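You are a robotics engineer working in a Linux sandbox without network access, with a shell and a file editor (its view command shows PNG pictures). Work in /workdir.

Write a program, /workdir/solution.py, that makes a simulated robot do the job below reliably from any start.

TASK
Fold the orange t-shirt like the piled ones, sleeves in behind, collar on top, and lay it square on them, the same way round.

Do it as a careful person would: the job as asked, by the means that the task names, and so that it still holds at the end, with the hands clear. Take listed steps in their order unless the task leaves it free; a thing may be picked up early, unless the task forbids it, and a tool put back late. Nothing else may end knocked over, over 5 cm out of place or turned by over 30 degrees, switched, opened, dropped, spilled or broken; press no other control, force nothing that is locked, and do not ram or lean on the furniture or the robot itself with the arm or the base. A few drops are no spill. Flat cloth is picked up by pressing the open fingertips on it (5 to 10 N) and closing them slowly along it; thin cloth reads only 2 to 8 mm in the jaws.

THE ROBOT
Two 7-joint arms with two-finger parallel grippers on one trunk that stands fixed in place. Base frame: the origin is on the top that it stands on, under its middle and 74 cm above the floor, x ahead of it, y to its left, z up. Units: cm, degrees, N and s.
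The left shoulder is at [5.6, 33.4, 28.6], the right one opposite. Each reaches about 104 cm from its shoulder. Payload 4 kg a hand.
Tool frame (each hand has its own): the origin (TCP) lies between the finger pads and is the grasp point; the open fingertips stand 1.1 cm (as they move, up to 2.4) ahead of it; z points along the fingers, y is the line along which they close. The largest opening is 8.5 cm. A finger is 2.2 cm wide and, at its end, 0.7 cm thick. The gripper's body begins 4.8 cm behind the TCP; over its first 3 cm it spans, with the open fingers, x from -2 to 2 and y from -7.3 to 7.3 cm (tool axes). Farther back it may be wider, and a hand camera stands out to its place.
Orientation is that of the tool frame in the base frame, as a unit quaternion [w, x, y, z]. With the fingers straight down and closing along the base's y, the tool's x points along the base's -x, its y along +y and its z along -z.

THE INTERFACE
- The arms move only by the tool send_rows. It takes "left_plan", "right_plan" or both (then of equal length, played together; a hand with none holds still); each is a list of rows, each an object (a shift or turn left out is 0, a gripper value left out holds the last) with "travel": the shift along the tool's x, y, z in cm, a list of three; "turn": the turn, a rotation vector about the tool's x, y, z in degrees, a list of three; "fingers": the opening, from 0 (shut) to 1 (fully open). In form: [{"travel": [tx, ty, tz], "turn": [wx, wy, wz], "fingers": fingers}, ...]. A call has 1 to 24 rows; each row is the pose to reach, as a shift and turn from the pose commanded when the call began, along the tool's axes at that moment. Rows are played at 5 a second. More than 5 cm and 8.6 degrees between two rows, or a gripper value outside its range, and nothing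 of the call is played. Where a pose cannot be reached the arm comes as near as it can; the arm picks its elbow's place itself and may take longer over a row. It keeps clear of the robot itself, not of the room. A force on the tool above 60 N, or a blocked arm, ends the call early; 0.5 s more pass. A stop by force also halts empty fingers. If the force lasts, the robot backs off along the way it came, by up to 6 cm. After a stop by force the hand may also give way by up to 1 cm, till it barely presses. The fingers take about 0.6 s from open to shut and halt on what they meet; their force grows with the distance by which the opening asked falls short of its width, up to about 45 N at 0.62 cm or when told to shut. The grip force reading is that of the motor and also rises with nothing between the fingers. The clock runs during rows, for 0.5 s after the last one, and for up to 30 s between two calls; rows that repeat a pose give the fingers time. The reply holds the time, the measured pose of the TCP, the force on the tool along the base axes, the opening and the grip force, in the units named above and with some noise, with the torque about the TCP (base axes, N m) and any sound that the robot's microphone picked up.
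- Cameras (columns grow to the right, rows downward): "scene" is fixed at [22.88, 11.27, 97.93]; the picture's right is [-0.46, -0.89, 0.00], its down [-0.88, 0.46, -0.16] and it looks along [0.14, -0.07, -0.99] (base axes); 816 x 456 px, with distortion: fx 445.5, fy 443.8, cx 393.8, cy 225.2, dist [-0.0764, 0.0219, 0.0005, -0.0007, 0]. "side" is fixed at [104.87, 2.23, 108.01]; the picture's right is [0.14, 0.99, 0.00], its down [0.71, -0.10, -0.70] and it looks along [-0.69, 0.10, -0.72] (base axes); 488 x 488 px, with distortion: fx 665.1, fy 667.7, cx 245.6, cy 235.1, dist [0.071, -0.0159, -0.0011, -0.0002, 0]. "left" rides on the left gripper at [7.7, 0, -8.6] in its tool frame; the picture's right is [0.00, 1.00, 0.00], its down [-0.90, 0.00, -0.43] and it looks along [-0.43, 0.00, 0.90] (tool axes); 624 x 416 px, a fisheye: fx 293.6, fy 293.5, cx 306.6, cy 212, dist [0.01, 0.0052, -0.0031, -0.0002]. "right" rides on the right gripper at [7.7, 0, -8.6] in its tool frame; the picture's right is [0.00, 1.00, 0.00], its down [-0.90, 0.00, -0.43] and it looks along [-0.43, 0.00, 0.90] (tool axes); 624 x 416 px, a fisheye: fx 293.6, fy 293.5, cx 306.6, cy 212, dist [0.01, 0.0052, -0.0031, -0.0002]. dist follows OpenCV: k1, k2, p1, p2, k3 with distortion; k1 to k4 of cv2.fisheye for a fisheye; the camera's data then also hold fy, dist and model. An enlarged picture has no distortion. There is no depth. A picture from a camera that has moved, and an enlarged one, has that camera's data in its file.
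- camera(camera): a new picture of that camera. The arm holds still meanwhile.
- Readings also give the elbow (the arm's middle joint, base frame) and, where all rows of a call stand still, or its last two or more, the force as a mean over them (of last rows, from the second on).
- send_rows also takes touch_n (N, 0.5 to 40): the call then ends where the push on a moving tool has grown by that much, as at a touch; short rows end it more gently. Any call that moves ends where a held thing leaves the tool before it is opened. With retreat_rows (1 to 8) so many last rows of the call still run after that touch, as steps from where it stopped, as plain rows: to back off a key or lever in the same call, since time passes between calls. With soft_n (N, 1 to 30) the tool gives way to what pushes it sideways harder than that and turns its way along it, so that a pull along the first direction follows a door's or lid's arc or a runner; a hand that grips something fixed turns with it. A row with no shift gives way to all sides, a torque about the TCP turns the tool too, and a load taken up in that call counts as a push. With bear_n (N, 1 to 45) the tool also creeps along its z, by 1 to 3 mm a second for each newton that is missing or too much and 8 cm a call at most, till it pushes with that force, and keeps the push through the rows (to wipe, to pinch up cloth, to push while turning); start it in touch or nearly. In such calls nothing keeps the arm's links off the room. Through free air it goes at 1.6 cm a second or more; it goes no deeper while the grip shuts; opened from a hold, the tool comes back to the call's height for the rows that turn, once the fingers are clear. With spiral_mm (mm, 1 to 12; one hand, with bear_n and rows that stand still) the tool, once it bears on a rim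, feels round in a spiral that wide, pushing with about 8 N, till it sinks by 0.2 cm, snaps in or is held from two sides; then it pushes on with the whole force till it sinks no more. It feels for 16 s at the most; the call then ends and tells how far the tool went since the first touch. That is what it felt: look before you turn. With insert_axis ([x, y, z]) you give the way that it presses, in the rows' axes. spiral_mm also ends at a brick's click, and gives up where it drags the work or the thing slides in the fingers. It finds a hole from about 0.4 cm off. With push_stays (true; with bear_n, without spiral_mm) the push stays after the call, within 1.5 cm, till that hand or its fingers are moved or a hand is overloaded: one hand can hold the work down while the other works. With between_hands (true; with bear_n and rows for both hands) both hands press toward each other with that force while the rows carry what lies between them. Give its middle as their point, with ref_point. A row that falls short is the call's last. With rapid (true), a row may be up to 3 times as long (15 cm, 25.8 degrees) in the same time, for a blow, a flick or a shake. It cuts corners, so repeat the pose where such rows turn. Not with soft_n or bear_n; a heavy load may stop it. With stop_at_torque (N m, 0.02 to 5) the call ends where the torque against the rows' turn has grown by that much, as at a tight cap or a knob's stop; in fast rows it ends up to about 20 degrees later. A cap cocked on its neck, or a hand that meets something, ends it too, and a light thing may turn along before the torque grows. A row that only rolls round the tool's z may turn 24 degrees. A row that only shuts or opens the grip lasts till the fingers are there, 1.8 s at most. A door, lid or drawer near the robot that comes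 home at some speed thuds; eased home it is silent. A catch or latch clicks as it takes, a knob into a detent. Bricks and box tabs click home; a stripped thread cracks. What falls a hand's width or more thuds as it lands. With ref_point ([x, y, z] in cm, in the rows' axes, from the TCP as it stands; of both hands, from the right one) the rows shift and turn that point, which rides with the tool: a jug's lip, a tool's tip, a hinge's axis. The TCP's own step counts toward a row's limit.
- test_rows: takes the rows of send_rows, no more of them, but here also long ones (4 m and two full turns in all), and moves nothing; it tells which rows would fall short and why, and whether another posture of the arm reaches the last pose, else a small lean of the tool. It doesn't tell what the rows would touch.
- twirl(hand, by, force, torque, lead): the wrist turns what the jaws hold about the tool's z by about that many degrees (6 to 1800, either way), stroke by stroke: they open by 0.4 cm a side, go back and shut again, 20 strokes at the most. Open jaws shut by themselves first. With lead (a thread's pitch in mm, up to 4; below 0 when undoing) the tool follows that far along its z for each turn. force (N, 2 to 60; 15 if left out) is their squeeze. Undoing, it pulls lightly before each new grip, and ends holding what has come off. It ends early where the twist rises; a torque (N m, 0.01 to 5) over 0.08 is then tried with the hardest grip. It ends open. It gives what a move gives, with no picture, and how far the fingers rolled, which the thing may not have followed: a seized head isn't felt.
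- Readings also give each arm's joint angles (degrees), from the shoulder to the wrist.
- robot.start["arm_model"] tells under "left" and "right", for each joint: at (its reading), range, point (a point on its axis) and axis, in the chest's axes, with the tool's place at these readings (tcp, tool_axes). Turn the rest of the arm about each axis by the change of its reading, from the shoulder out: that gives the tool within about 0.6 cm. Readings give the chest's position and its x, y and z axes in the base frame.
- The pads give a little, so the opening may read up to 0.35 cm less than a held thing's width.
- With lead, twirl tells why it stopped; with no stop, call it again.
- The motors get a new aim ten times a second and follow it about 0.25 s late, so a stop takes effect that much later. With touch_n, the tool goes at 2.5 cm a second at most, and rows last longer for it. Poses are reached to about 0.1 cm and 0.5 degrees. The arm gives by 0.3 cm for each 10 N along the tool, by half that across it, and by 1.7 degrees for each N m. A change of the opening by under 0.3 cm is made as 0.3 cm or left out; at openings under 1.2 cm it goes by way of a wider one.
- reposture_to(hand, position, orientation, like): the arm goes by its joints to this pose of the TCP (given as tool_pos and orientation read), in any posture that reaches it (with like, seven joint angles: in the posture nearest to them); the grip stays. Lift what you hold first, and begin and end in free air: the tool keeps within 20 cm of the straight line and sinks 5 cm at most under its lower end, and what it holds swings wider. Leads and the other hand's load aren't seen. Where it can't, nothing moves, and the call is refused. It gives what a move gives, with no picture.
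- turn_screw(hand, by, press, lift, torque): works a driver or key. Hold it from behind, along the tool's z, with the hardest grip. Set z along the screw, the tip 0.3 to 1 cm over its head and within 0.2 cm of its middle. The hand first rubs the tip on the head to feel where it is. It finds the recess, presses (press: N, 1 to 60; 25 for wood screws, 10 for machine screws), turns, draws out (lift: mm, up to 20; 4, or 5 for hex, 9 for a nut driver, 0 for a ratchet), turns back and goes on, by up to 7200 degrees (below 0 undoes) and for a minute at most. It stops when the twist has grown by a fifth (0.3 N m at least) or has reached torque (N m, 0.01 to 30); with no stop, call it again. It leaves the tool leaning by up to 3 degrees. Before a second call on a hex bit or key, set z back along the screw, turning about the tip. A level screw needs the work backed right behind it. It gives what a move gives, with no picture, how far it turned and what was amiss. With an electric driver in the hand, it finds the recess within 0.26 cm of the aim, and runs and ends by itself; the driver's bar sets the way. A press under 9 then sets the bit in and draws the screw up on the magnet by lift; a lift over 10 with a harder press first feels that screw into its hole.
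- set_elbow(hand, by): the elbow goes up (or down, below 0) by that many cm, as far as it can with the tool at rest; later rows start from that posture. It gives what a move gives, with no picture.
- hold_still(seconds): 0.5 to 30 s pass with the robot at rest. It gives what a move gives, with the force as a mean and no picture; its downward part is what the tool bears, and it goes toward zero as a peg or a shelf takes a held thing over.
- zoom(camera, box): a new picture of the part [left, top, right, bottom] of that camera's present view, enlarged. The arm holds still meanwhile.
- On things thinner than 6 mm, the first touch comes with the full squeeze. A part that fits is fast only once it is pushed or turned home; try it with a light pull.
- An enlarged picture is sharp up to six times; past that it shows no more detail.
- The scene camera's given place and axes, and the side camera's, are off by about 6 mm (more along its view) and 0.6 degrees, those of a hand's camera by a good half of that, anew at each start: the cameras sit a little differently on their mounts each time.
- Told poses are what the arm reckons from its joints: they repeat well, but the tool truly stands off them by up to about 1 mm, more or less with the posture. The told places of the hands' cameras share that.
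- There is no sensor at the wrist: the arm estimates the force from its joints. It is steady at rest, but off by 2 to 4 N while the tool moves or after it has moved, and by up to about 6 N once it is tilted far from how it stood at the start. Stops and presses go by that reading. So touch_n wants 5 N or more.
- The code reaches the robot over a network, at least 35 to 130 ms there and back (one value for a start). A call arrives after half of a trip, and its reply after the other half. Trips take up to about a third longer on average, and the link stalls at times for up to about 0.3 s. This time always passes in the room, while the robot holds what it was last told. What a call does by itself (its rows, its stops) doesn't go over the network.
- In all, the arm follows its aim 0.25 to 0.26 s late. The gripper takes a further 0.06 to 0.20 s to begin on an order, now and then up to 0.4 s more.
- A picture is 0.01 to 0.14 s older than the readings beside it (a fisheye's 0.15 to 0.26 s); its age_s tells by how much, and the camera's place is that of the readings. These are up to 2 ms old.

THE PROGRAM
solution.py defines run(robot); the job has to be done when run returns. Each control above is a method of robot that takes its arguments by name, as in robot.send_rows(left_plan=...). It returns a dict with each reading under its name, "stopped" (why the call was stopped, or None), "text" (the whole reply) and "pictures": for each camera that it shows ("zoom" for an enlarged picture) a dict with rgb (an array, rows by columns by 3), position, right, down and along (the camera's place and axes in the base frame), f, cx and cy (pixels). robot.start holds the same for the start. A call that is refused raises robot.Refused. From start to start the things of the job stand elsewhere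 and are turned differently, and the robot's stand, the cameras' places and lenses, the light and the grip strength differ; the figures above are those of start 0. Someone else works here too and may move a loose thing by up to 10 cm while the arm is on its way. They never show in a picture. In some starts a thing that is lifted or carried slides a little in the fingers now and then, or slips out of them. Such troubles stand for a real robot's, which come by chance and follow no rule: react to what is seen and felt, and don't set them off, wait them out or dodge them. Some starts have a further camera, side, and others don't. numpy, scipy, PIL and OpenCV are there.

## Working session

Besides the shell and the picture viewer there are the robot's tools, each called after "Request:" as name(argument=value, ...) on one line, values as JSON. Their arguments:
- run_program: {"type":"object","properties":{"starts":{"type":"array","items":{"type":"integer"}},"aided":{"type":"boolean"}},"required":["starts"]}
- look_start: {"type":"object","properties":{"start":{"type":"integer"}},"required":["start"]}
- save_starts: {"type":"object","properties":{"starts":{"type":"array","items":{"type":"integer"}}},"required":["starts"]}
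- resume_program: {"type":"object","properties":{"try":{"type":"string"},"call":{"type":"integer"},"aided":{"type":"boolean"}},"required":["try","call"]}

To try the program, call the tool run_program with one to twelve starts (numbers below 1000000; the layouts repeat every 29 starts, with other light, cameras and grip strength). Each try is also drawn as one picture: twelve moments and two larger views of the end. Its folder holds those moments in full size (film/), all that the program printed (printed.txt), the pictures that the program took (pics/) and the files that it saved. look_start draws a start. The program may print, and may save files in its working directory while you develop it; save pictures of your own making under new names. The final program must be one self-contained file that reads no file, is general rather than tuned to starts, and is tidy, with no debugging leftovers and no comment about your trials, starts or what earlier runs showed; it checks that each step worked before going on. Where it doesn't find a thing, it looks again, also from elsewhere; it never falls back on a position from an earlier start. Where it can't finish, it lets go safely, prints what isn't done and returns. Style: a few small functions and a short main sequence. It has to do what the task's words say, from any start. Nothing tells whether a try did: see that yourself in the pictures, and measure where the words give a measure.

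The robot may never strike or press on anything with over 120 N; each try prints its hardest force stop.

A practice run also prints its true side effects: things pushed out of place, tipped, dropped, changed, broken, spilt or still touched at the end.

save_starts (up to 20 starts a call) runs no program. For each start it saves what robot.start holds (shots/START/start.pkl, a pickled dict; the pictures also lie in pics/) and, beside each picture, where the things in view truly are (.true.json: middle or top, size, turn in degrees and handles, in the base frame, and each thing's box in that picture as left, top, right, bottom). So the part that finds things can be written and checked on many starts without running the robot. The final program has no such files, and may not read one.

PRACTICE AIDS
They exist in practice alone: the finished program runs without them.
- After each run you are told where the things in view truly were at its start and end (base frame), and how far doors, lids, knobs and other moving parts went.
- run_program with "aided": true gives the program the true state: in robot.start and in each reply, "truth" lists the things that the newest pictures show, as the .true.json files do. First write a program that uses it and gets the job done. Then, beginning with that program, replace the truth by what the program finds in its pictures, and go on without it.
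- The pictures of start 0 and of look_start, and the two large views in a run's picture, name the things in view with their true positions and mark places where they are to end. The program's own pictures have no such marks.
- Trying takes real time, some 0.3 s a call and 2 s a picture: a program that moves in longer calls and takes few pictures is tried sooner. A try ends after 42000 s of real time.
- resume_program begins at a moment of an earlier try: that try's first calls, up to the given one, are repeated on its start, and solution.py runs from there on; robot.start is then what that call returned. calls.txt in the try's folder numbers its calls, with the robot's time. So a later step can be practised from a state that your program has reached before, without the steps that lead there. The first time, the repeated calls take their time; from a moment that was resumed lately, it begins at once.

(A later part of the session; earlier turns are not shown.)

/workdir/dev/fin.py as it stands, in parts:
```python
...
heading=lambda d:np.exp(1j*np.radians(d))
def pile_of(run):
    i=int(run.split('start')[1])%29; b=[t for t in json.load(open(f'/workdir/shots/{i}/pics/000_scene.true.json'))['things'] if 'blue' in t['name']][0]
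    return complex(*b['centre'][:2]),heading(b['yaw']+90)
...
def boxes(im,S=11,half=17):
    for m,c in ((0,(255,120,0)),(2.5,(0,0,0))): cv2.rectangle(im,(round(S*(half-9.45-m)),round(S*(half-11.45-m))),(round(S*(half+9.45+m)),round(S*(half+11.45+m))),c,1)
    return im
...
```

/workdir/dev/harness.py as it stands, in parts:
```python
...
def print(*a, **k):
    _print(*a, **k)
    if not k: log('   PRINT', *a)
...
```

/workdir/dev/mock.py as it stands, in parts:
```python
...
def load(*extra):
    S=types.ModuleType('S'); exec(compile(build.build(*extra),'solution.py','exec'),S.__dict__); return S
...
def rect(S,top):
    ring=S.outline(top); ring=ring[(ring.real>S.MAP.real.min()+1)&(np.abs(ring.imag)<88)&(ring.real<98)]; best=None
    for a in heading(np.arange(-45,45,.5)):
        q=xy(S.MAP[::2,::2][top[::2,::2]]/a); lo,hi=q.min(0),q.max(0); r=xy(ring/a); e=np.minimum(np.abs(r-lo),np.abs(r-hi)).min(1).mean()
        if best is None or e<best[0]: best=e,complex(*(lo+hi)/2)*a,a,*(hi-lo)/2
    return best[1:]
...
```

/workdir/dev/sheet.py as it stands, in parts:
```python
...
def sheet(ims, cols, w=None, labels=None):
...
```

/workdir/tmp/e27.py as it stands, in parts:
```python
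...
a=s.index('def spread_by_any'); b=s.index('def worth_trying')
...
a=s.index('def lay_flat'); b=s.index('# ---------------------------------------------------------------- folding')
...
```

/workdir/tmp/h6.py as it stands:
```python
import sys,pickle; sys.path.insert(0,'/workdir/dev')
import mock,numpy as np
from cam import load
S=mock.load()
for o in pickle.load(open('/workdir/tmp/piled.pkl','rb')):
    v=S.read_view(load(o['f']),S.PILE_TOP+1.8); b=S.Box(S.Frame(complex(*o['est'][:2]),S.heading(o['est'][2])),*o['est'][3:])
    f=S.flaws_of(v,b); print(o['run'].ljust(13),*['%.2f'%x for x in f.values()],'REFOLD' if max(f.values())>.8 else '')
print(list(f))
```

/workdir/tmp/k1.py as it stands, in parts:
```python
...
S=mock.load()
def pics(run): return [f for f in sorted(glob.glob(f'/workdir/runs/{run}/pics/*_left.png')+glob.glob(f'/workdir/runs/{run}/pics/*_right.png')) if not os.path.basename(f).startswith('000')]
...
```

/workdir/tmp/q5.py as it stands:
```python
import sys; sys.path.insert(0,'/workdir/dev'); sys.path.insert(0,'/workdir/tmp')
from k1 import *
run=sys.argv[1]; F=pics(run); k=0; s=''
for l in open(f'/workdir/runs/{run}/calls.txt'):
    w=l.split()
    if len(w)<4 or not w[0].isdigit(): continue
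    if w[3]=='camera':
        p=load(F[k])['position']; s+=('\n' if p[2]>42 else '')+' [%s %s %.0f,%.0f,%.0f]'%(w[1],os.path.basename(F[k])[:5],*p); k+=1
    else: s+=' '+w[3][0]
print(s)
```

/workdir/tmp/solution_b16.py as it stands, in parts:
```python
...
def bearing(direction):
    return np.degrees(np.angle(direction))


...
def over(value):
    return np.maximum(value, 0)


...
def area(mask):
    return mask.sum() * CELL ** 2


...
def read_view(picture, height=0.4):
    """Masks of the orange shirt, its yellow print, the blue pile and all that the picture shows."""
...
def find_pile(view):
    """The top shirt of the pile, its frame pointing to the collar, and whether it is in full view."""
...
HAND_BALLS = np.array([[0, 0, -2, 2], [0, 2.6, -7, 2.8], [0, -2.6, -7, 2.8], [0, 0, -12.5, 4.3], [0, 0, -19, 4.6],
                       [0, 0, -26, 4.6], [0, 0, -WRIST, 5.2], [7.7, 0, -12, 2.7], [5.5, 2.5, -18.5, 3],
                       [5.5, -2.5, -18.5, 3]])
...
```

Request:
run_program(starts=[667,669,671,673,676,677,679,682,688,691])

```text
start 667: the program ran to its end; ended at 538 s after 234 calls; force stops 0; side effects: none; picture: runs/028_start667/film.png
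truly, at the start (base frame, cm): orange t-shirt middle [31.3, 1.7, 2.6], its own corners (two of the hem, then the upper outer ends) [[31.2, 3.6, 0.1], [27.4, -2.0, 0.1], [25.1, -5.5, 0.5], [35.2, 10.8, 0.1]], the middle of its top edge [21.0, -3.3, 0.1], 24% lying open; folded blue t-shirt middle [44.4, 28.3, 3.1], turned 28.0 degrees; folded green t-shirt middle [45.3, 28.5, 1.0], turned 26.0 degrees
truly, at the end (base frame, cm): orange t-shirt middle [46.4, 28.1, 5.8], its own corners (two of the hem, then the upper outer ends) [[37.9, 30.8, 4.9], [46.2, 33.6, 4.6], [44.4, 32.4, 7.0], [45.1, 34.1, 6.7]], the middle of its top edge [40.5, 39.5, 4.3], 30% lying open
Folding again: its size is not that of the others
The shirt lies folded on the pile.

start 669: the program ran to its end; ended at 214 s after 90 calls; force stops 0; side effects: none; picture: runs/028_start669/film.png
truly, at the start (base frame, cm): orange t-shirt middle [31.6, -11.7, 2.6], its own corners (two of the hem, then the upper outer ends) [[29.8, -11.4, 0.1], [34.1, -16.5, 0.1], [36.8, -19.7, 0.5], [23.9, -5.6, 0.1]], the middle of its top edge [33.6, -23.1, 0.1], 24% lying open; folded blue t-shirt middle [25.3, 12.2, 3.1], turned 104.0 degrees; folded green t-shirt middle [25.1, 12.4, 1.0], turned 101.0 degrees
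truly, at the end (base frame, cm): orange t-shirt middle [27.4, 12.2, 5.8], its own corners (two of the hem, then the upper outer ends) [[21.2, 8.0, 4.9], [20.6, 12.5, 5.1], [24.4, 6.4, 6.2], [22.9, 13.0, 5.8]], the middle of its top edge [16.1, 9.5, 4.3], 27% lying open
The shirt lies folded on the pile.

start 671: the program ran to its end; ended at 224 s after 90 calls; force stops 0; side effects: none; picture: runs/028_start671/film.png
truly, at the start (base frame, cm): orange t-shirt middle [36.8, -22.8, 2.6], its own corners (two of the hem, then the upper outer ends) [[35.1, -22.0, 0.1], [38.0, -28.0, 0.1], [39.8, -31.8, 0.5], [30.9, -14.9, 0.1]], the middle of its top edge [35.8, -34.3, 0.1], 24% lying open; folded blue t-shirt middle [29.4, 9.0, 3.1], turned 77.0 degrees; folded green t-shirt middle [29.8, 10.0, 1.0], turned 74.0 degrees
truly, at the end (base frame, cm): orange t-shirt middle [30.5, 10.1, 5.9], its own corners (two of the hem, then the upper outer ends) [[23.7, 9.3, 4.5], [25.5, 15.5, 5.3], [25.5, 7.9, 5.6], [27.4, 13.3, 5.4]], the middle of its top edge [18.7, 13.9, 4.0], 28% lying open
The shirt lies folded on the pile.

start 673: the program ran to its end; ended at 213 s after 91 calls; force stops 0; side effects: none; picture: runs/028_start673/film.png
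truly, at the start (base frame, cm): orange t-shirt middle [26.1, -9.5, 2.6], its own corners (two of the hem, then the upper outer ends) [[24.4, -8.7, 0.1], [27.6, -14.6, 0.1], [29.7, -18.3, 0.5], [19.8, -1.9, 0.1]], the middle of its top edge [25.8, -21.0, 0.1], 24% lying open; folded blue t-shirt middle [31.8, 19.8, 3.1], turned 109.0 degrees; folded green t-shirt middle [31.5, 20.3, 1.0], turned 106.0 degrees
truly, at the end (base frame, cm): orange t-shirt middle [32.4, 21.0, 5.6], its own corners (two of the hem, then the upper outer ends) [[27.2, 15.8, 5.5], [24.9, 23.3, 5.2], [29.0, 17.0, 6.7], [27.3, 20.5, 5.6]], the middle of its top edge [20.0, 18.4, 3.9], 30% lying open
The shirt lies folded on the pile.

start 676: the program ran to its end; ended at 485 s after 196 calls; force stops 0; side effects: none; picture: runs/028_start676/film.png
truly, at the start (base frame, cm): orange t-shirt middle [20.5, 15.7, 2.6], its own corners (two of the hem, then the upper outer ends) [[21.9, 14.4, 0.1], [21.1, 21.0, 0.1], [20.5, 25.2, 0.5], [23.6, 6.4, 0.1]], the middle of its top edge [25.1, 26.3, 0.1], 24% lying open; folded blue t-shirt middle [25.1, -9.6, 3.1], turned -68.0 degrees; folded green t-shirt middle [25.3, -10.4, 1.0], turned -70.0 degrees; white laundry tub middle [57.0, 67.0, 5.0], turned -87.0 degrees
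truly, at the end (base frame, cm): orange t-shirt middle [23.5, -10.5, 5.7], its own corners (two of the hem, then the upper outer ends) [[25.4, -1.9, 4.3], [31.3, -13.1, 5.0], [29.0, -7.7, 4.8], [26.9, -6.5, 4.3]], the middle of its top edge [35.1, -6.7, 4.3], 30% lying open
The shirt lies folded on the pile.

start 677: the program ran to its end; ended at 220 s after 98 calls; force stops 0; side effects: none; picture: runs/028_start677/film.png
truly, at the start (base frame, cm): orange t-shirt middle [24.8, 2.9, 2.6], its own corners (two of the hem, then the upper outer ends) [[23.9, 4.6, 0.1], [22.4, -1.9, 0.1], [21.5, -6.0, 0.5], [25.1, 12.8, 0.1]], the middle of its top edge [16.9, -5.4, 0.1], 24% lying open; folded blue t-shirt middle [45.0, 41.2, 3.1], turned 32.0 degrees; folded green t-shirt middle [46.0, 41.7, 1.0], turned 29.0 degrees
truly, at the end (base frame, cm): orange t-shirt middle [45.8, 40.0, 5.8], its own corners (two of the hem, then the upper outer ends) [[37.8, 44.7, 5.3], [45.1, 46.0, 5.8], [40.8, 44.8, 6.0], [44.8, 44.3, 4.3]], the middle of its top edge [40.0, 50.5, 4.3], 28% lying open
The shirt lies folded on the pile.

start 679: the program ran to its end; ended at 424 s after 171 calls; force stops 0; side effects: none; picture: runs/028_start679/film.png
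truly, at the start (base frame, cm): orange t-shirt middle [17.5, 6.9, 2.6], its own corners (two of the hem, then the upper outer ends) [[19.4, 6.5, 0.1], [15.2, 11.7, 0.1], [12.5, 15.0, 0.5], [25.1, 0.6, 0.1]], the middle of its top edge [15.9, 18.3, 0.1], 24% lying open; folded blue t-shirt middle [25.6, -15.6, 3.1], turned -75.0 degrees; folded green t-shirt middle [25.8, -15.8, 1.0], turned -78.0 degrees; white laundry tub middle [57.0, 57.0, 5.0], turned -87.0 degrees
truly, at the end (base frame, cm): orange t-shirt middle [23.7, -16.4, 5.9], its own corners (two of the hem, then the upper outer ends) [[29.4, -8.6, 4.7], [32.5, -18.4, 4.9], [27.7, -14.3, 6.7], [26.0, -13.9, 5.4]], the middle of its top edge [35.1, -14.7, 4.3], 27% lying open
The shirt lies folded on the pile.

start 682: the program ran to its end; ended at 257 s after 102 calls; force stops 0; side effects: none; picture: runs/028_start682/film.png
truly, at the start (base frame, cm): orange t-shirt middle [28.1, -13.0, 2.6], its own corners (two of the hem, then the upper outer ends) [[26.6, -11.9, 0.1], [28.3, -18.4, 0.1], [29.5, -22.4, 0.5], [23.7, -4.2, 0.1]], the middle of its top edge [25.1, -24.1, 0.1], 24% lying open; folded blue t-shirt middle [29.7, 12.2, 3.1], turned 59.0 degrees; folded green t-shirt middle [30.5, 12.4, 1.0], turned 56.0 degrees
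truly, at the end (base frame, cm): orange t-shirt middle [31.2, 10.7, 5.9], its own corners (two of the hem, then the upper outer ends) [[21.7, 10.1, 5.4], [25.9, 18.9, 4.9], [24.8, 11.4, 5.9], [27.0, 11.1, 6.5]], the middle of its top edge [21.9, 17.3, 4.3], 29% lying open
The shirt lies folded on the pile.

start 688: the program ran to its end; ended at 479 s after 201 calls; force stops 0; side effects: none; picture: runs/028_start688/film.png
truly, at the start (base frame, cm): orange t-shirt middle [32.6, -29.3, 2.6], its own corners (two of the hem, then the upper outer ends) [[30.7, -28.9, 0.1], [34.9, -34.1, 0.1], [37.5, -37.4, 0.5], [25.0, -22.9, 0.1]], the middle of its top edge [34.2, -40.7, 0.1], 24% lying open; folded blue t-shirt middle [25.3, 6.5, 3.1], turned 90.0 degrees; folded green t-shirt middle [25.4, 7.4, 1.0], turned 88.0 degrees
truly, at the end (base frame, cm): orange t-shirt middle [26.9, 11.2, 5.9], its own corners (two of the hem, then the upper outer ends) [[17.1, 3.9, 4.3], [19.9, 15.3, 4.5], [21.4, 8.2, 5.9], [23.7, 10.9, 4.9]], the middle of its top edge [15.4, 11.4, 4.3], 28% lying open
Folding again: something sticks out
The shirt lies folded on the pile.

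start 691: the program ran to its end; ended at 202 s after 90 calls; force stops 0; side effects: none; picture: runs/028_start691/film.png
truly, at the start (base frame, cm): orange t-shirt middle [32.1, 5.0, 2.6], its own corners (two of the hem, then the upper outer ends) [[31.4, 6.8, 0.1], [29.4, 0.4, 0.1], [28.3, -3.7, 0.5], [33.0, 14.8, 0.1]], the middle of its top edge [23.7, -2.8, 0.1], 24% lying open; folded blue t-shirt middle [47.9, 42.4, 3.1], turned 19.0 degrees; folded green t-shirt middle [48.5, 42.0, 1.0], turned 16.0 degrees
truly, at the end (base frame, cm): orange t-shirt middle [48.6, 41.4, 6.0], its own corners (two of the hem, then the upper outer ends) [[42.2, 47.4, 4.6], [51.9, 48.2, 4.3], [46.0, 46.6, 6.5], [47.7, 44.9, 6.2]], the middle of its top edge [45.4, 52.7, 4.3], 29% lying open
The shirt lies folded on the pile.
```

```bash
cd /workdir && python3 tmp/k1.py 028 && python3 tmp/h6.py; tail -n 5 runs/028_*/printed.txt
```

```text
028_start667  0.55 0.93 0.67 0.33 0.64 0.40 0.02 0.00 REFOLD
028_start667  0.35 0.66 0.62 0.45 0.51 0.34 0.06 0.00 
028_start669  0.36 0.20 0.47 0.31 0.47 0.24 0.05 0.00 
028_start671  0.39 0.26 0.48 0.30 0.48 0.31 0.07 0.00 
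028_start673  0.44 0.31 0.59 0.19 0.48 0.37 0.46 0.00 
028_start676  0.40 0.49 0.50 0.61 0.53 0.46 0.14 0.00 
028_start677  0.26 0.48 0.27 0.29 0.42 0.22 0.14 0.00 
028_start679  0.36 0.43 0.34 0.45 0.54 0.24 0.44 0.00 
028_start682  0.37 0.51 0.64 0.36 0.64 0.26 0.05 0.00 
028_start688  0.34 0.26 1.00 0.51 0.72 0.23 0.14 0.00 REFOLD
028_start688  0.38 0.16 0.50 0.53 0.54 0.23 0.21 0.00 
028_start691  0.23 0.27 0.58 0.35 0.52 0.27 0.37 0.00 
['its edges are off those of the pile', 'its size is not that of the others', 'something sticks out', 'it is not smooth', 'it is not square', 'its front and collar do not show on top', 'its collar is off the middle', 'the pile shows beside it']
==> runs/028_start667/printed.txt <==
Folding again: its size is not that of the others
The shirt lies folded on the pile.

==> runs/028_start669/printed.txt <==
The shirt lies folded on the pile.

==> runs/028_start671/printed.txt <==
The shirt lies folded on the pile.

==> runs/028_start673/printed.txt <==
The shirt lies folded on the pile.

==> runs/028_start676/printed.txt <==
The shirt lies folded on the pile.

==> runs/028_start677/printed.txt <==
The shirt lies folded on the pile.

==> runs/028_start679/printed.txt <==
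The shirt lies folded on the pile.

==> runs/028_start682/printed.txt <==
The shirt lies folded on the pile.

==> runs/028_start688/printed.txt <==
Folding again: something sticks out
The shirt lies folded on the pile.

==> runs/028_start691/printed.txt <==
The shirt lies folded on the pile.
```

View /workdir/tmp/a.png

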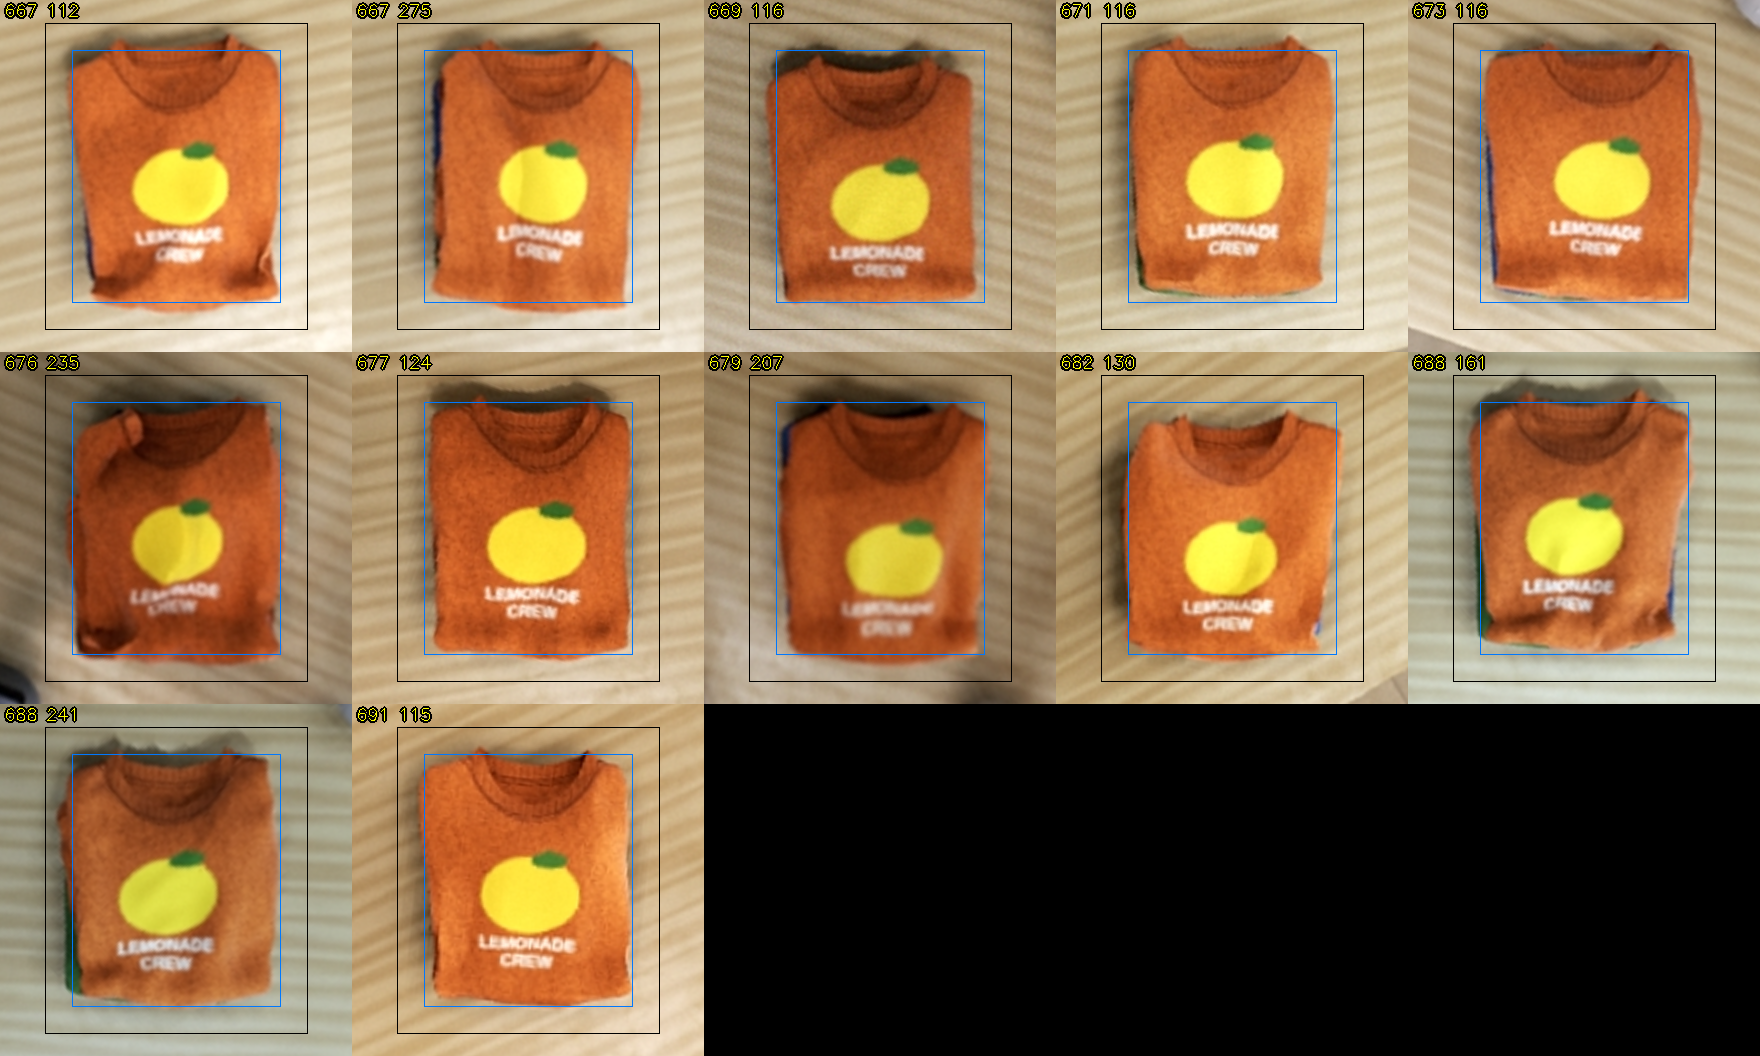

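View /workdir/runs/028_start688/film.png

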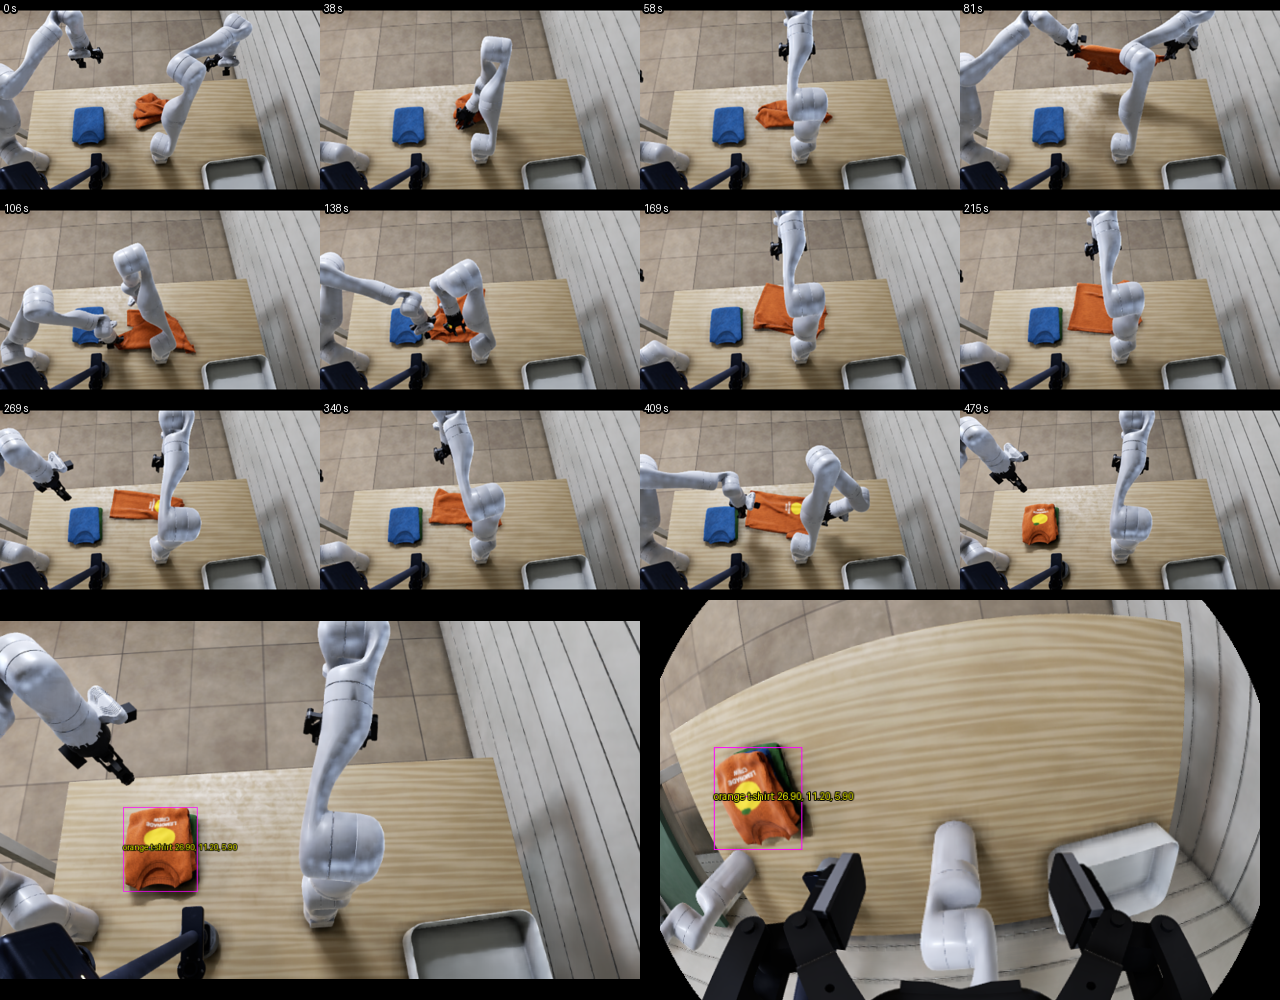

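```bash
cd /workdir && python3 - <<'E'
import sys,pickle; sys.path.insert(0,'dev')
from fin import *
for o in pickle.load(open('tmp/piled.pkl','rb')):
    try: c,a=pile_of(o['run'])
    except Exception as e: print(o['run'],'no truth'); continue
    e=o['est']; d=(complex(*e[:2])-c)/a
    print(o['run'],'pile as seen before piling, minus true start: along %.1f across %.1f turn %.1f'%(d.real,d.imag,np.degrees(np.angle(heading(e[2])/a))),'size %.1f x %.1f'%tuple(e[3:]))
E
```

```text
028_start667 pile as seen before piling, minus true start: along -0.7 across -0.6 turn 0.4 size 21.6 x 17.9
028_start667 pile as seen before piling, minus true start: along -0.1 across -1.6 turn 2.4 size 21.8 x 17.7
028_start669 pile as seen before piling, minus true start: along -0.4 across 0.1 turn -0.1 size 21.9 x 17.9
028_start671 pile as seen before piling, minus true start: along 0.0 across -1.8 turn -2.6 size 21.7 x 18.1
028_start673 pile as seen before piling, minus true start: along -0.3 across -0.7 turn -0.6 size 21.8 x 17.8
028_start676 pile as seen before piling, minus true start: along 0.5 across 0.1 turn 0.1 size 21.7 x 18.0
028_start677 pile as seen before piling, minus true start: along -0.1 across -0.4 turn -0.1 size 21.7 x 18.0
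028_start679 pile as seen before piling, minus true start: along -0.3 across 0.3 turn 0.2 size 21.9 x 17.9
028_start682 pile as seen before piling, minus true start: along -0.8 across 0.2 turn -0.4 size 21.4 x 17.8
028_start688 pile as seen before piling, minus true start: along 0.1 across -2.6 turn 0.0 size 22.0 x 18.2
028_start688 pile as seen before piling, minus true start: along -0.4 across -5.1 turn 0.0 size 22.2 x 18.2
028_start691 pile as seen before piling, minus true start: along 0.0 across -0.7 turn -0.5 size 21.5 x 18.1
```

```bash
cd /workdir && cat > tmp/u9.py <<'E'
import sys; sys.path.insert(0,'/workdir/dev'); sys.path.insert(0,'/workdir/tmp')
from k1 import *
run=sys.argv[1]; c,a=pile_of(run); ims=[];labs=[]
for f in pics(run):
    p=load(f)
    if p['position'][2]<42:
        y=np.array(p['right']); z=.9*np.array(p['along'])-.43*np.array(p['down']); z/=np.linalg.norm(z); x=np.cross(y,z)
        tip=np.array(p['position'])-7.7*x+11*z; tip[2]=0
        b=tip+S.HAND_BALLS[:,:3]@np.array([x,y,z]); l=(b[:,0]+1j*b[:,1]-c)/a
        g=np.sqrt(S.over(np.abs(l.real)-11.4)**2+S.over(np.abs(l.imag)-9.4)**2+S.over(b[:,2]-4.2)**2)-S.HAND_BALLS[:,3]
        t=(complex(*tip[:2])-c)/a
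        if g.min()<4: print('      pinch',os.path.basename(f),'tip in pile frame %.1f,%.1f lean %.0f toward %.0f ball %d gap %.1f'%(t.real,t.imag,np.degrees(np.arccos(-z[2])),S.bearing(complex(*z[:2])/a),g.argmin(),g.min()))
        continue
    v=S.read_view(p,S.PILE_TOP-1.2)
    if S.area(v.blue)>200:
        b,whole=S.find_pile(v); d=(b.frame.origin-c)/a; print(os.path.basename(f),whole,'%.1f %.1f'%(d.real,d.imag))
    ims.append(boxes(rect(p,c,a,3,6,24),6,24)); labs.append(os.path.basename(f)[:5])
cv2.imwrite('/workdir/tmp/a.png',sheet(ims,6,None,labs))
E
python3 tmp/u9.py 028_start688; python3 tmp/q5.py 028_start688
```

```text
005_left.png True 0.3 0.1
006_right.png True -0.2 -0.5
008_left.png True 0.3 0.0
011_right.png True -0.3 -0.4
026_right.png True -0.2 -0.8
050_right.png True -0.2 -0.6
      pinch 053_left.png tip in pile frame 10.5,14.1 lean 0 toward 120 ball 2 gap 0.7
068_right.png True -0.3 -2.1
      pinch 073_left.png tip in pile frame 5.2,12.0 lean 0 toward -100 ball 1 gap 0.0
090_right.png True -0.2 -2.2
      pinch 092_left.png tip in pile frame 0.7,14.6 lean 0 toward -60 ball 2 gap 1.1
111_right.png True -0.3 -3.0
114_right.png True -0.2 -3.1
128_right.png True -0.3 -3.1
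      pinch 130_left.png tip in pile frame -5.7,13.3 lean 0 toward -63 ball 1 gap 1.6
141_right.png True -0.3 -3.2
145_left.png True 0.1 -2.6
      pinch 163_left.png tip in pile frame 7.8,-7.4 lean 14 toward -36 ball 0 gap -2.0
      pinch 164_right.png tip in pile frame 8.8,4.4 lean 27 toward -64 ball 0 gap -2.0
175_right.png True -0.4 -3.1
      pinch 177_left.png tip in pile frame -1.5,11.8 lean 0 toward -94 ball 2 gap 0.0
192_right.png True -0.7 -5.4
194_right.png True -0.6 -5.4
207_right.png True -0.6 -5.4
      pinch 211_left.png tip in pile frame -3.6,11.2 lean 0 toward -58 ball 0 gap -0.2
222_right.png True -0.6 -5.4
225_left.png True -0.4 -5.1
 r r
 [15.3 005_l 45,26,60]
 [15.3 006_r 45,-26,60] s
 [18.8 008_l 28,-1,58] s
 [31.4 011_r 46,-30,57] s [35.0 013_r 31,-32,17] s s s s s s s s
 [57.7 026_r 46,-33,57] s [62.7 028_l 31,-20,23] [62.8 030_r 27,-61,22] s s s s s s s s s s h s s s
 [94.1 050_r 41,-31,57] s [100.1 053_l 22,-7,23] [100.2 054_r 35,-20,21] s s s s s s s s s
 [130.4 068_r 46,-24,57] s s r [139.1 073_l 13,-8,23] [139.2 074_r 27,-19,18] s s s s s s s s s s s s
 [168.8 090_r 47,-29,57] s [175.3 092_l 32,-10,23] [175.4 093_r 56,-17,23] s s s s s s s r s h s s s r
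 [212.6 111_r 47,-24,57] s
 [215.2 114_r 47,-26,57] s [220.4 116_l 44,-18,23] [220.5 117_r 39,-40,24] s s s s s s s s
 [240.1 128_r 47,-27,57] s [245.7 130_l 29,-14,23] [245.8 131_r 22,-55,19] s s s s s s s s
 [265.0 141_r 47,-28,57] s r
 [271.3 145_l 30,-0,58] s [284.1 148_l 36,-25,25] [284.2 149_r 52,-29,20] s s s s s s s s s r
 [311.3 161_l 32,1,57] s [316.6 163_l 26,8,25] [316.7 164_r 22,-9,23] s s s s s s s s
 [340.2 175_r 46,-21,57] s [346.5 177_l 34,-7,23] [346.6 178_r 54,-12,23] s s s s s s s s h s s s
 [376.9 192_r 46,-21,57] s
 [379.6 194_r 46,-23,57] s [384.7 197_l 44,-15,23] [384.8 198_r 35,-53,21] s s s s s s s s
 [403.4 207_r 47,-24,57] s r [412.6 211_l 28,-12,23] [412.7 212_r 21,-54,18] s s s s s s s s
 [431.1 222_r 47,-25,57] s r
 [437.5 225_l 32,1,58] s [450.4 227_l 34,-24,24] [450.5 228_r 50,-27,20] s s s s s s s s s r
 [479.3 241_l 34,2,57]
```

View /workdir/runs/028_start676/film.png

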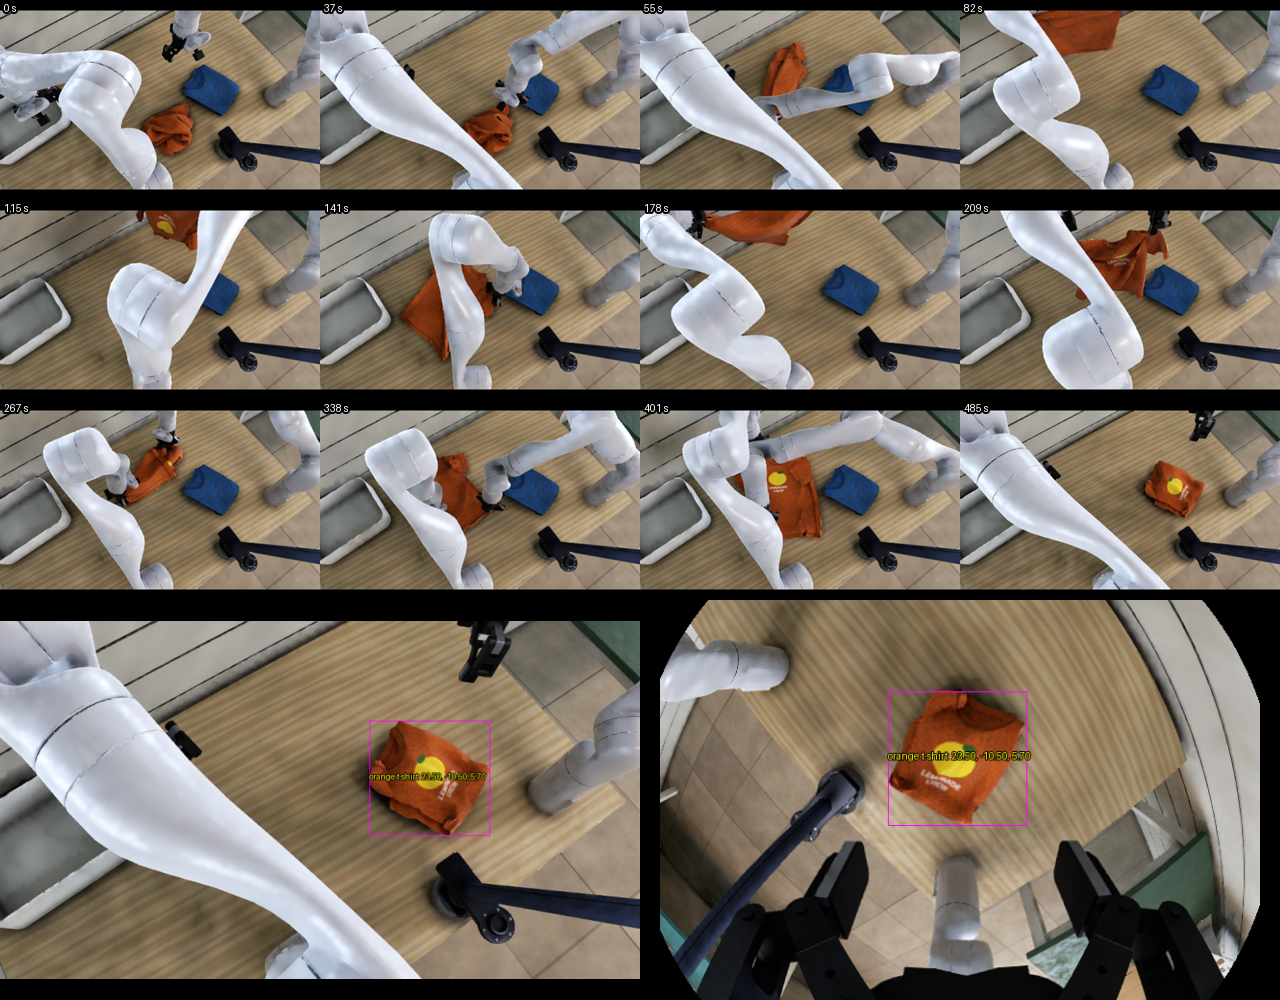

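View /workdir/tmp/a.png

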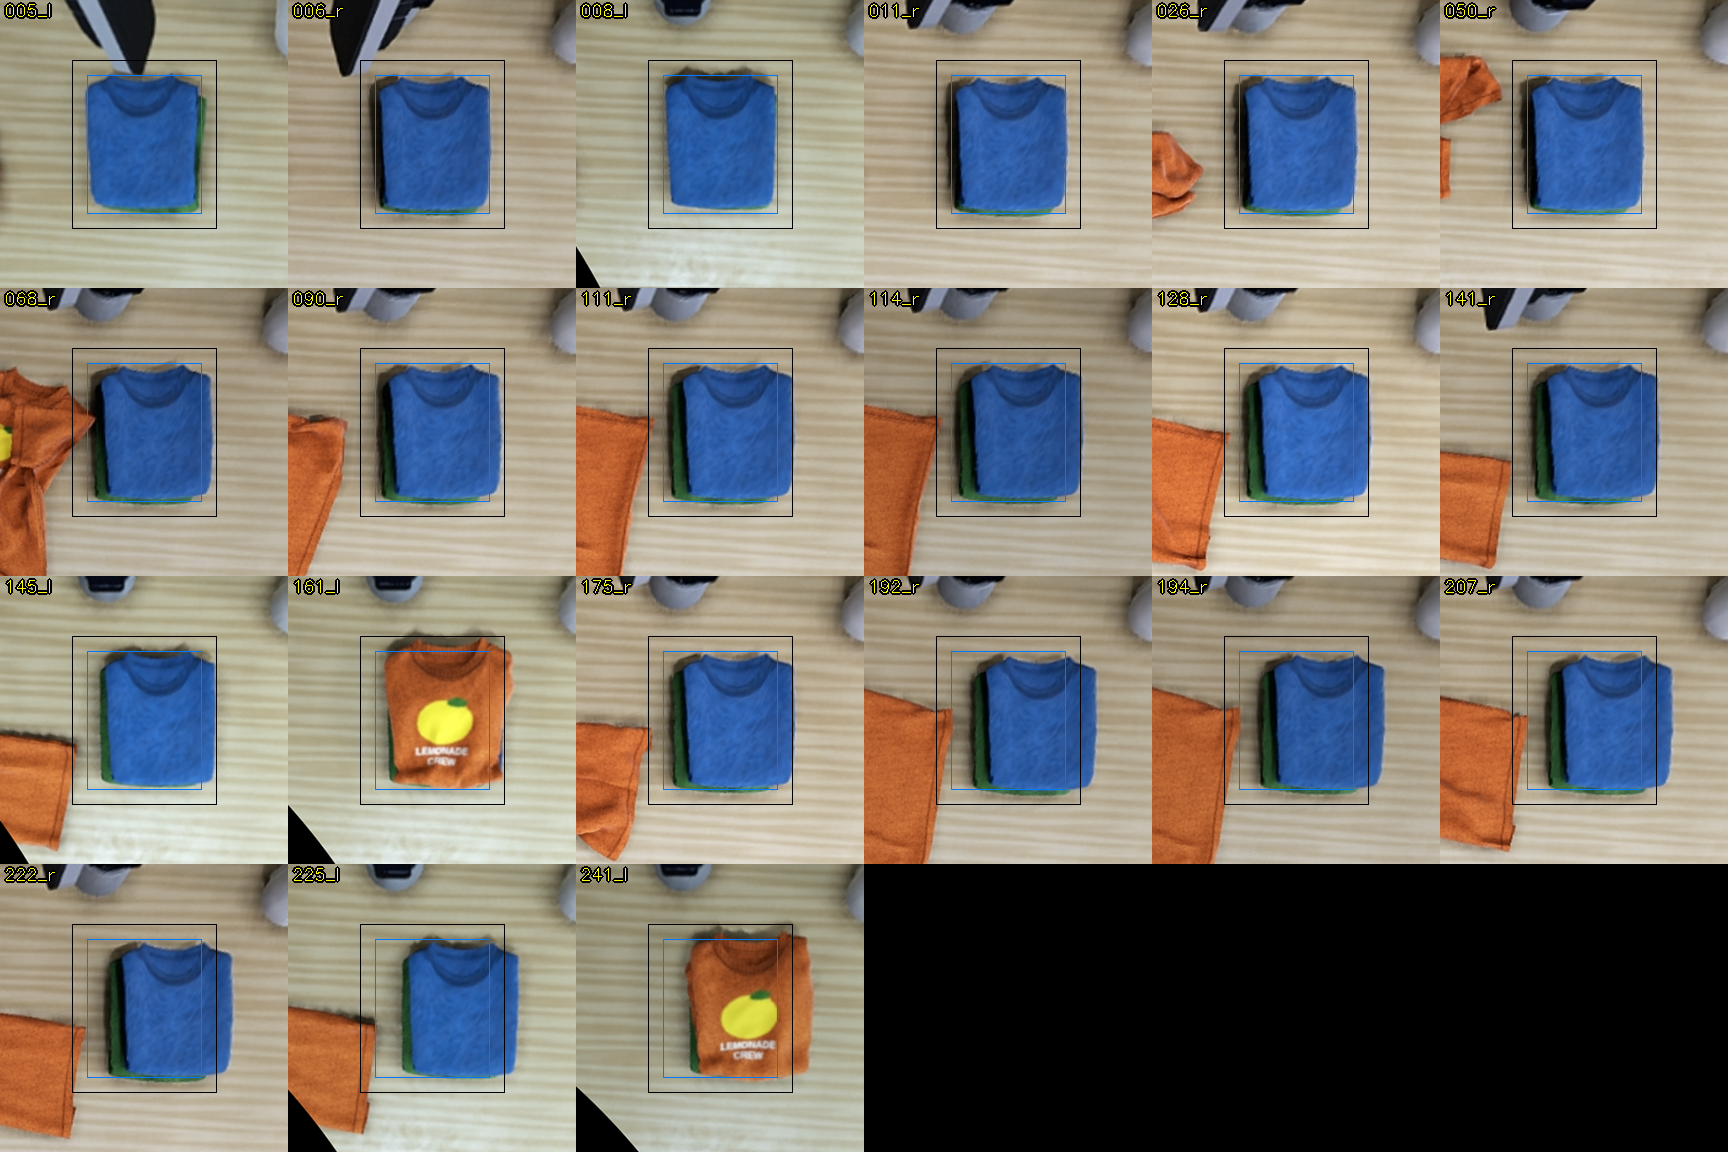

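```bash
cd /workdir && cat > tmp/u10.py <<'E'
import sys; sys.path.insert(0,'/workdir/dev'); sys.path.insert(0,'/workdir/tmp')
from k1 import *
def job(run):
    try: c,a=pile_of(run)
    except Exception: return run+' no truth'
    first={}; s=''; last=0
    for f in pics(run):
        p=load(f)
        if p['position'][2]<42 or abs(complex(*p['position'][:2])-c)>45: continue
        v=S.read_view(p,S.PILE_TOP-1.2)
        if S.area(v.blue)>200:
            b,whole=S.find_pile(v)
            if not whole: continue
            h='left' in f; first.setdefault(h,b.frame.origin); d=abs(b.frame.origin-first[h])
            if abs(d-last)>.8: s+=' %s:%.1f'%(os.path.basename(f)[:5],d); last=d
    return '%s L%d %s'%(run,int(run.split('start')[1])%29,s)
runs=[os.path.basename(d) for d in sorted(glob.glob('/workdir/runs/02[678]_*'))]
with Pool(2) as P:
    for r in P.map(job,runs,1): print(r)
o=[o for o in pickle.load(open('/workdir/tmp/piled.pkl','rb')) if '676' in o['run']][-1]
im=boxes(rect(load(o['f']),complex(*o['est'][:2]),heading(o['est'][2]),6,20,16),20,16)
im=np.uint8(np.clip(im*1.35,0,255))
F=cv2.imread('/workdir/runs/028_start676/film.png')
a=cv2.resize(F[690:860,345:515],(640,640),interpolation=cv2.INTER_CUBIC); b=cv2.resize(F[672:842,873:1043],(640,640),interpolation=cv2.INTER_CUBIC)
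cv2.imwrite('/workdir/tmp/a.png',np.hstack([im,a,b]))
E
time python3 tmp/u10.py
```

```text
026_start609 L0  011_l:1.1 170_l:0.1
026_start610 L1 
026_start611 L2 
026_start612 L3 
026_start614 L5  232_l:1.3
026_start616 L7  350_l:0.8
026_start617 L8 
026_start618 L9  302_l:0.8
026_start624 L15 
026_start626 L17  101_l:0.8 299_l:1.9
026_start632 L23 
026_start635 L26  229_r:1.1
027_start650 L12 
027_start651 L13 
027_start652 L14 
027_start654 L16 
027_start655 L17  011_l:0.9
027_start656 L18  008_l:0.8 011_r:0.0
027_start657 L19 
027_start658 L20 
027_start660 L22  008_l:0.8
027_start661 L23 
027_start664 L26 
027_start666 L28 
028_start667 L0  011_l:1.0 245_l:0.1 261_l:1.4
028_start669 L2 
028_start671 L4  063_r:1.4
028_start673 L6 
028_start676 L9  011_l:0.9
028_start677 L10 
028_start679 L12  028_l:1.3 065_r:0.1 081_l:1.4 119_r:0.2 133_l:1.5 193_r:0.2
028_start682 L15 
028_start688 L21  068_r:1.6 111_r:2.5 192_r:4.9
028_start691 L24  047_l:0.8
real	0m20.067s
user	0m34.470s
sys	0m2.015s
```

View /workdir/tmp/a.png

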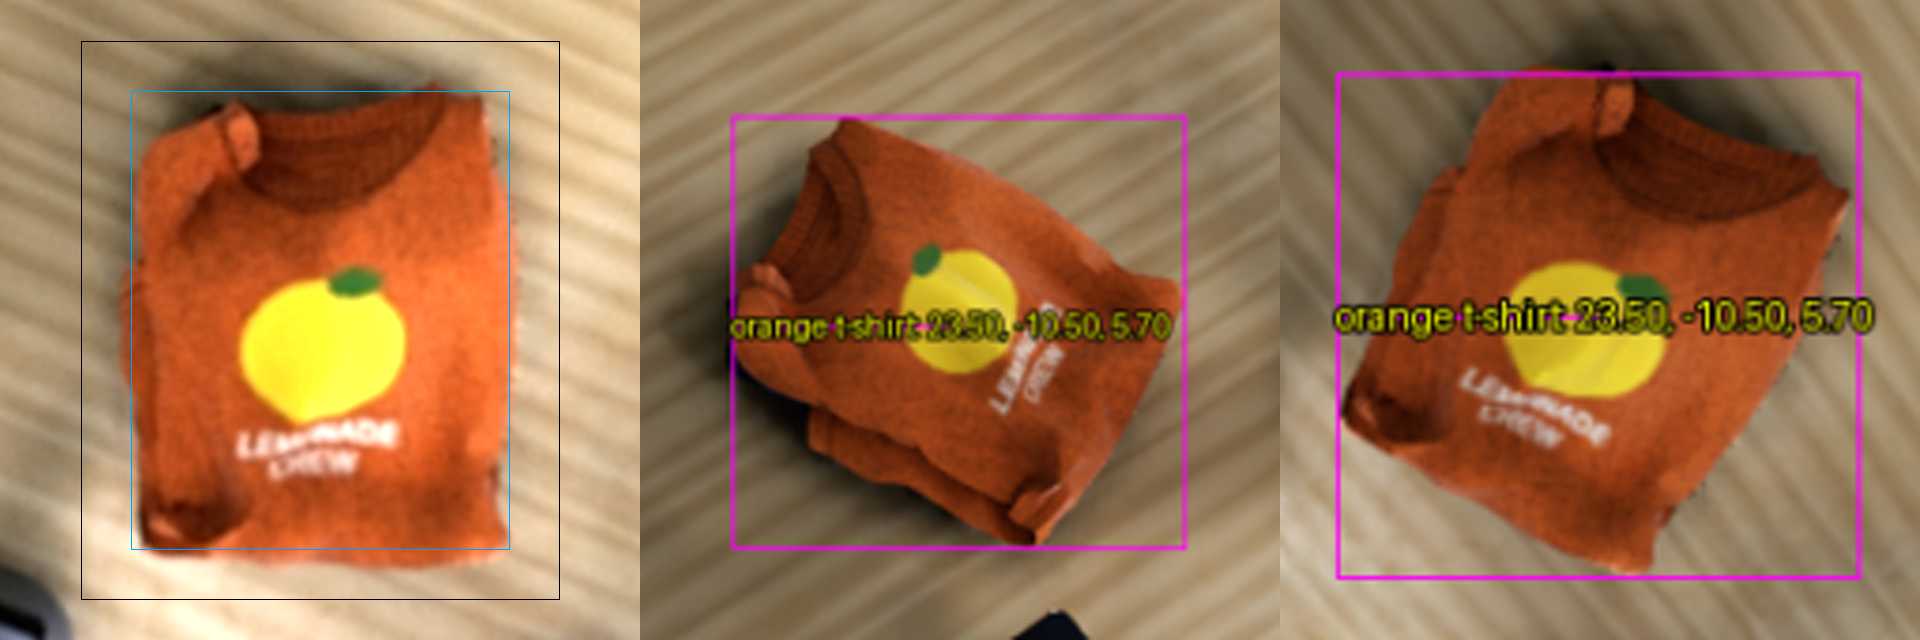

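```bash
cd /workdir && for d in runs/028_*; do cmp solution.py $d/solution.py || echo differs $d; done; echo compared; grep -n -E "^(import|from) " solution.py; grep -n -E "open\(|\.load\(|imread|imwrite|truth" solution.py; grep -n "print(" solution.py
```

```text
compared
7:import contextlib
8:import itertools
9:from collections import namedtuple
11:import cv2
12:import numpy as np
13:from scipy import ndimage
14:from scipy.spatial import cKDTree
15:from scipy.spatial.transform import Rotation
287:def frame_by_print(view):
959:        print("Setback:", setback)
1153:    return ends + ends_by_print(view), None
1156:def ends_by_print(view):
1158:    frame = frame_by_print(view)
1341:            print("Folding again:", flaw)
1350:        print("The shirt lies folded on the pile.")
1352:        print("Not done:", reason)
```

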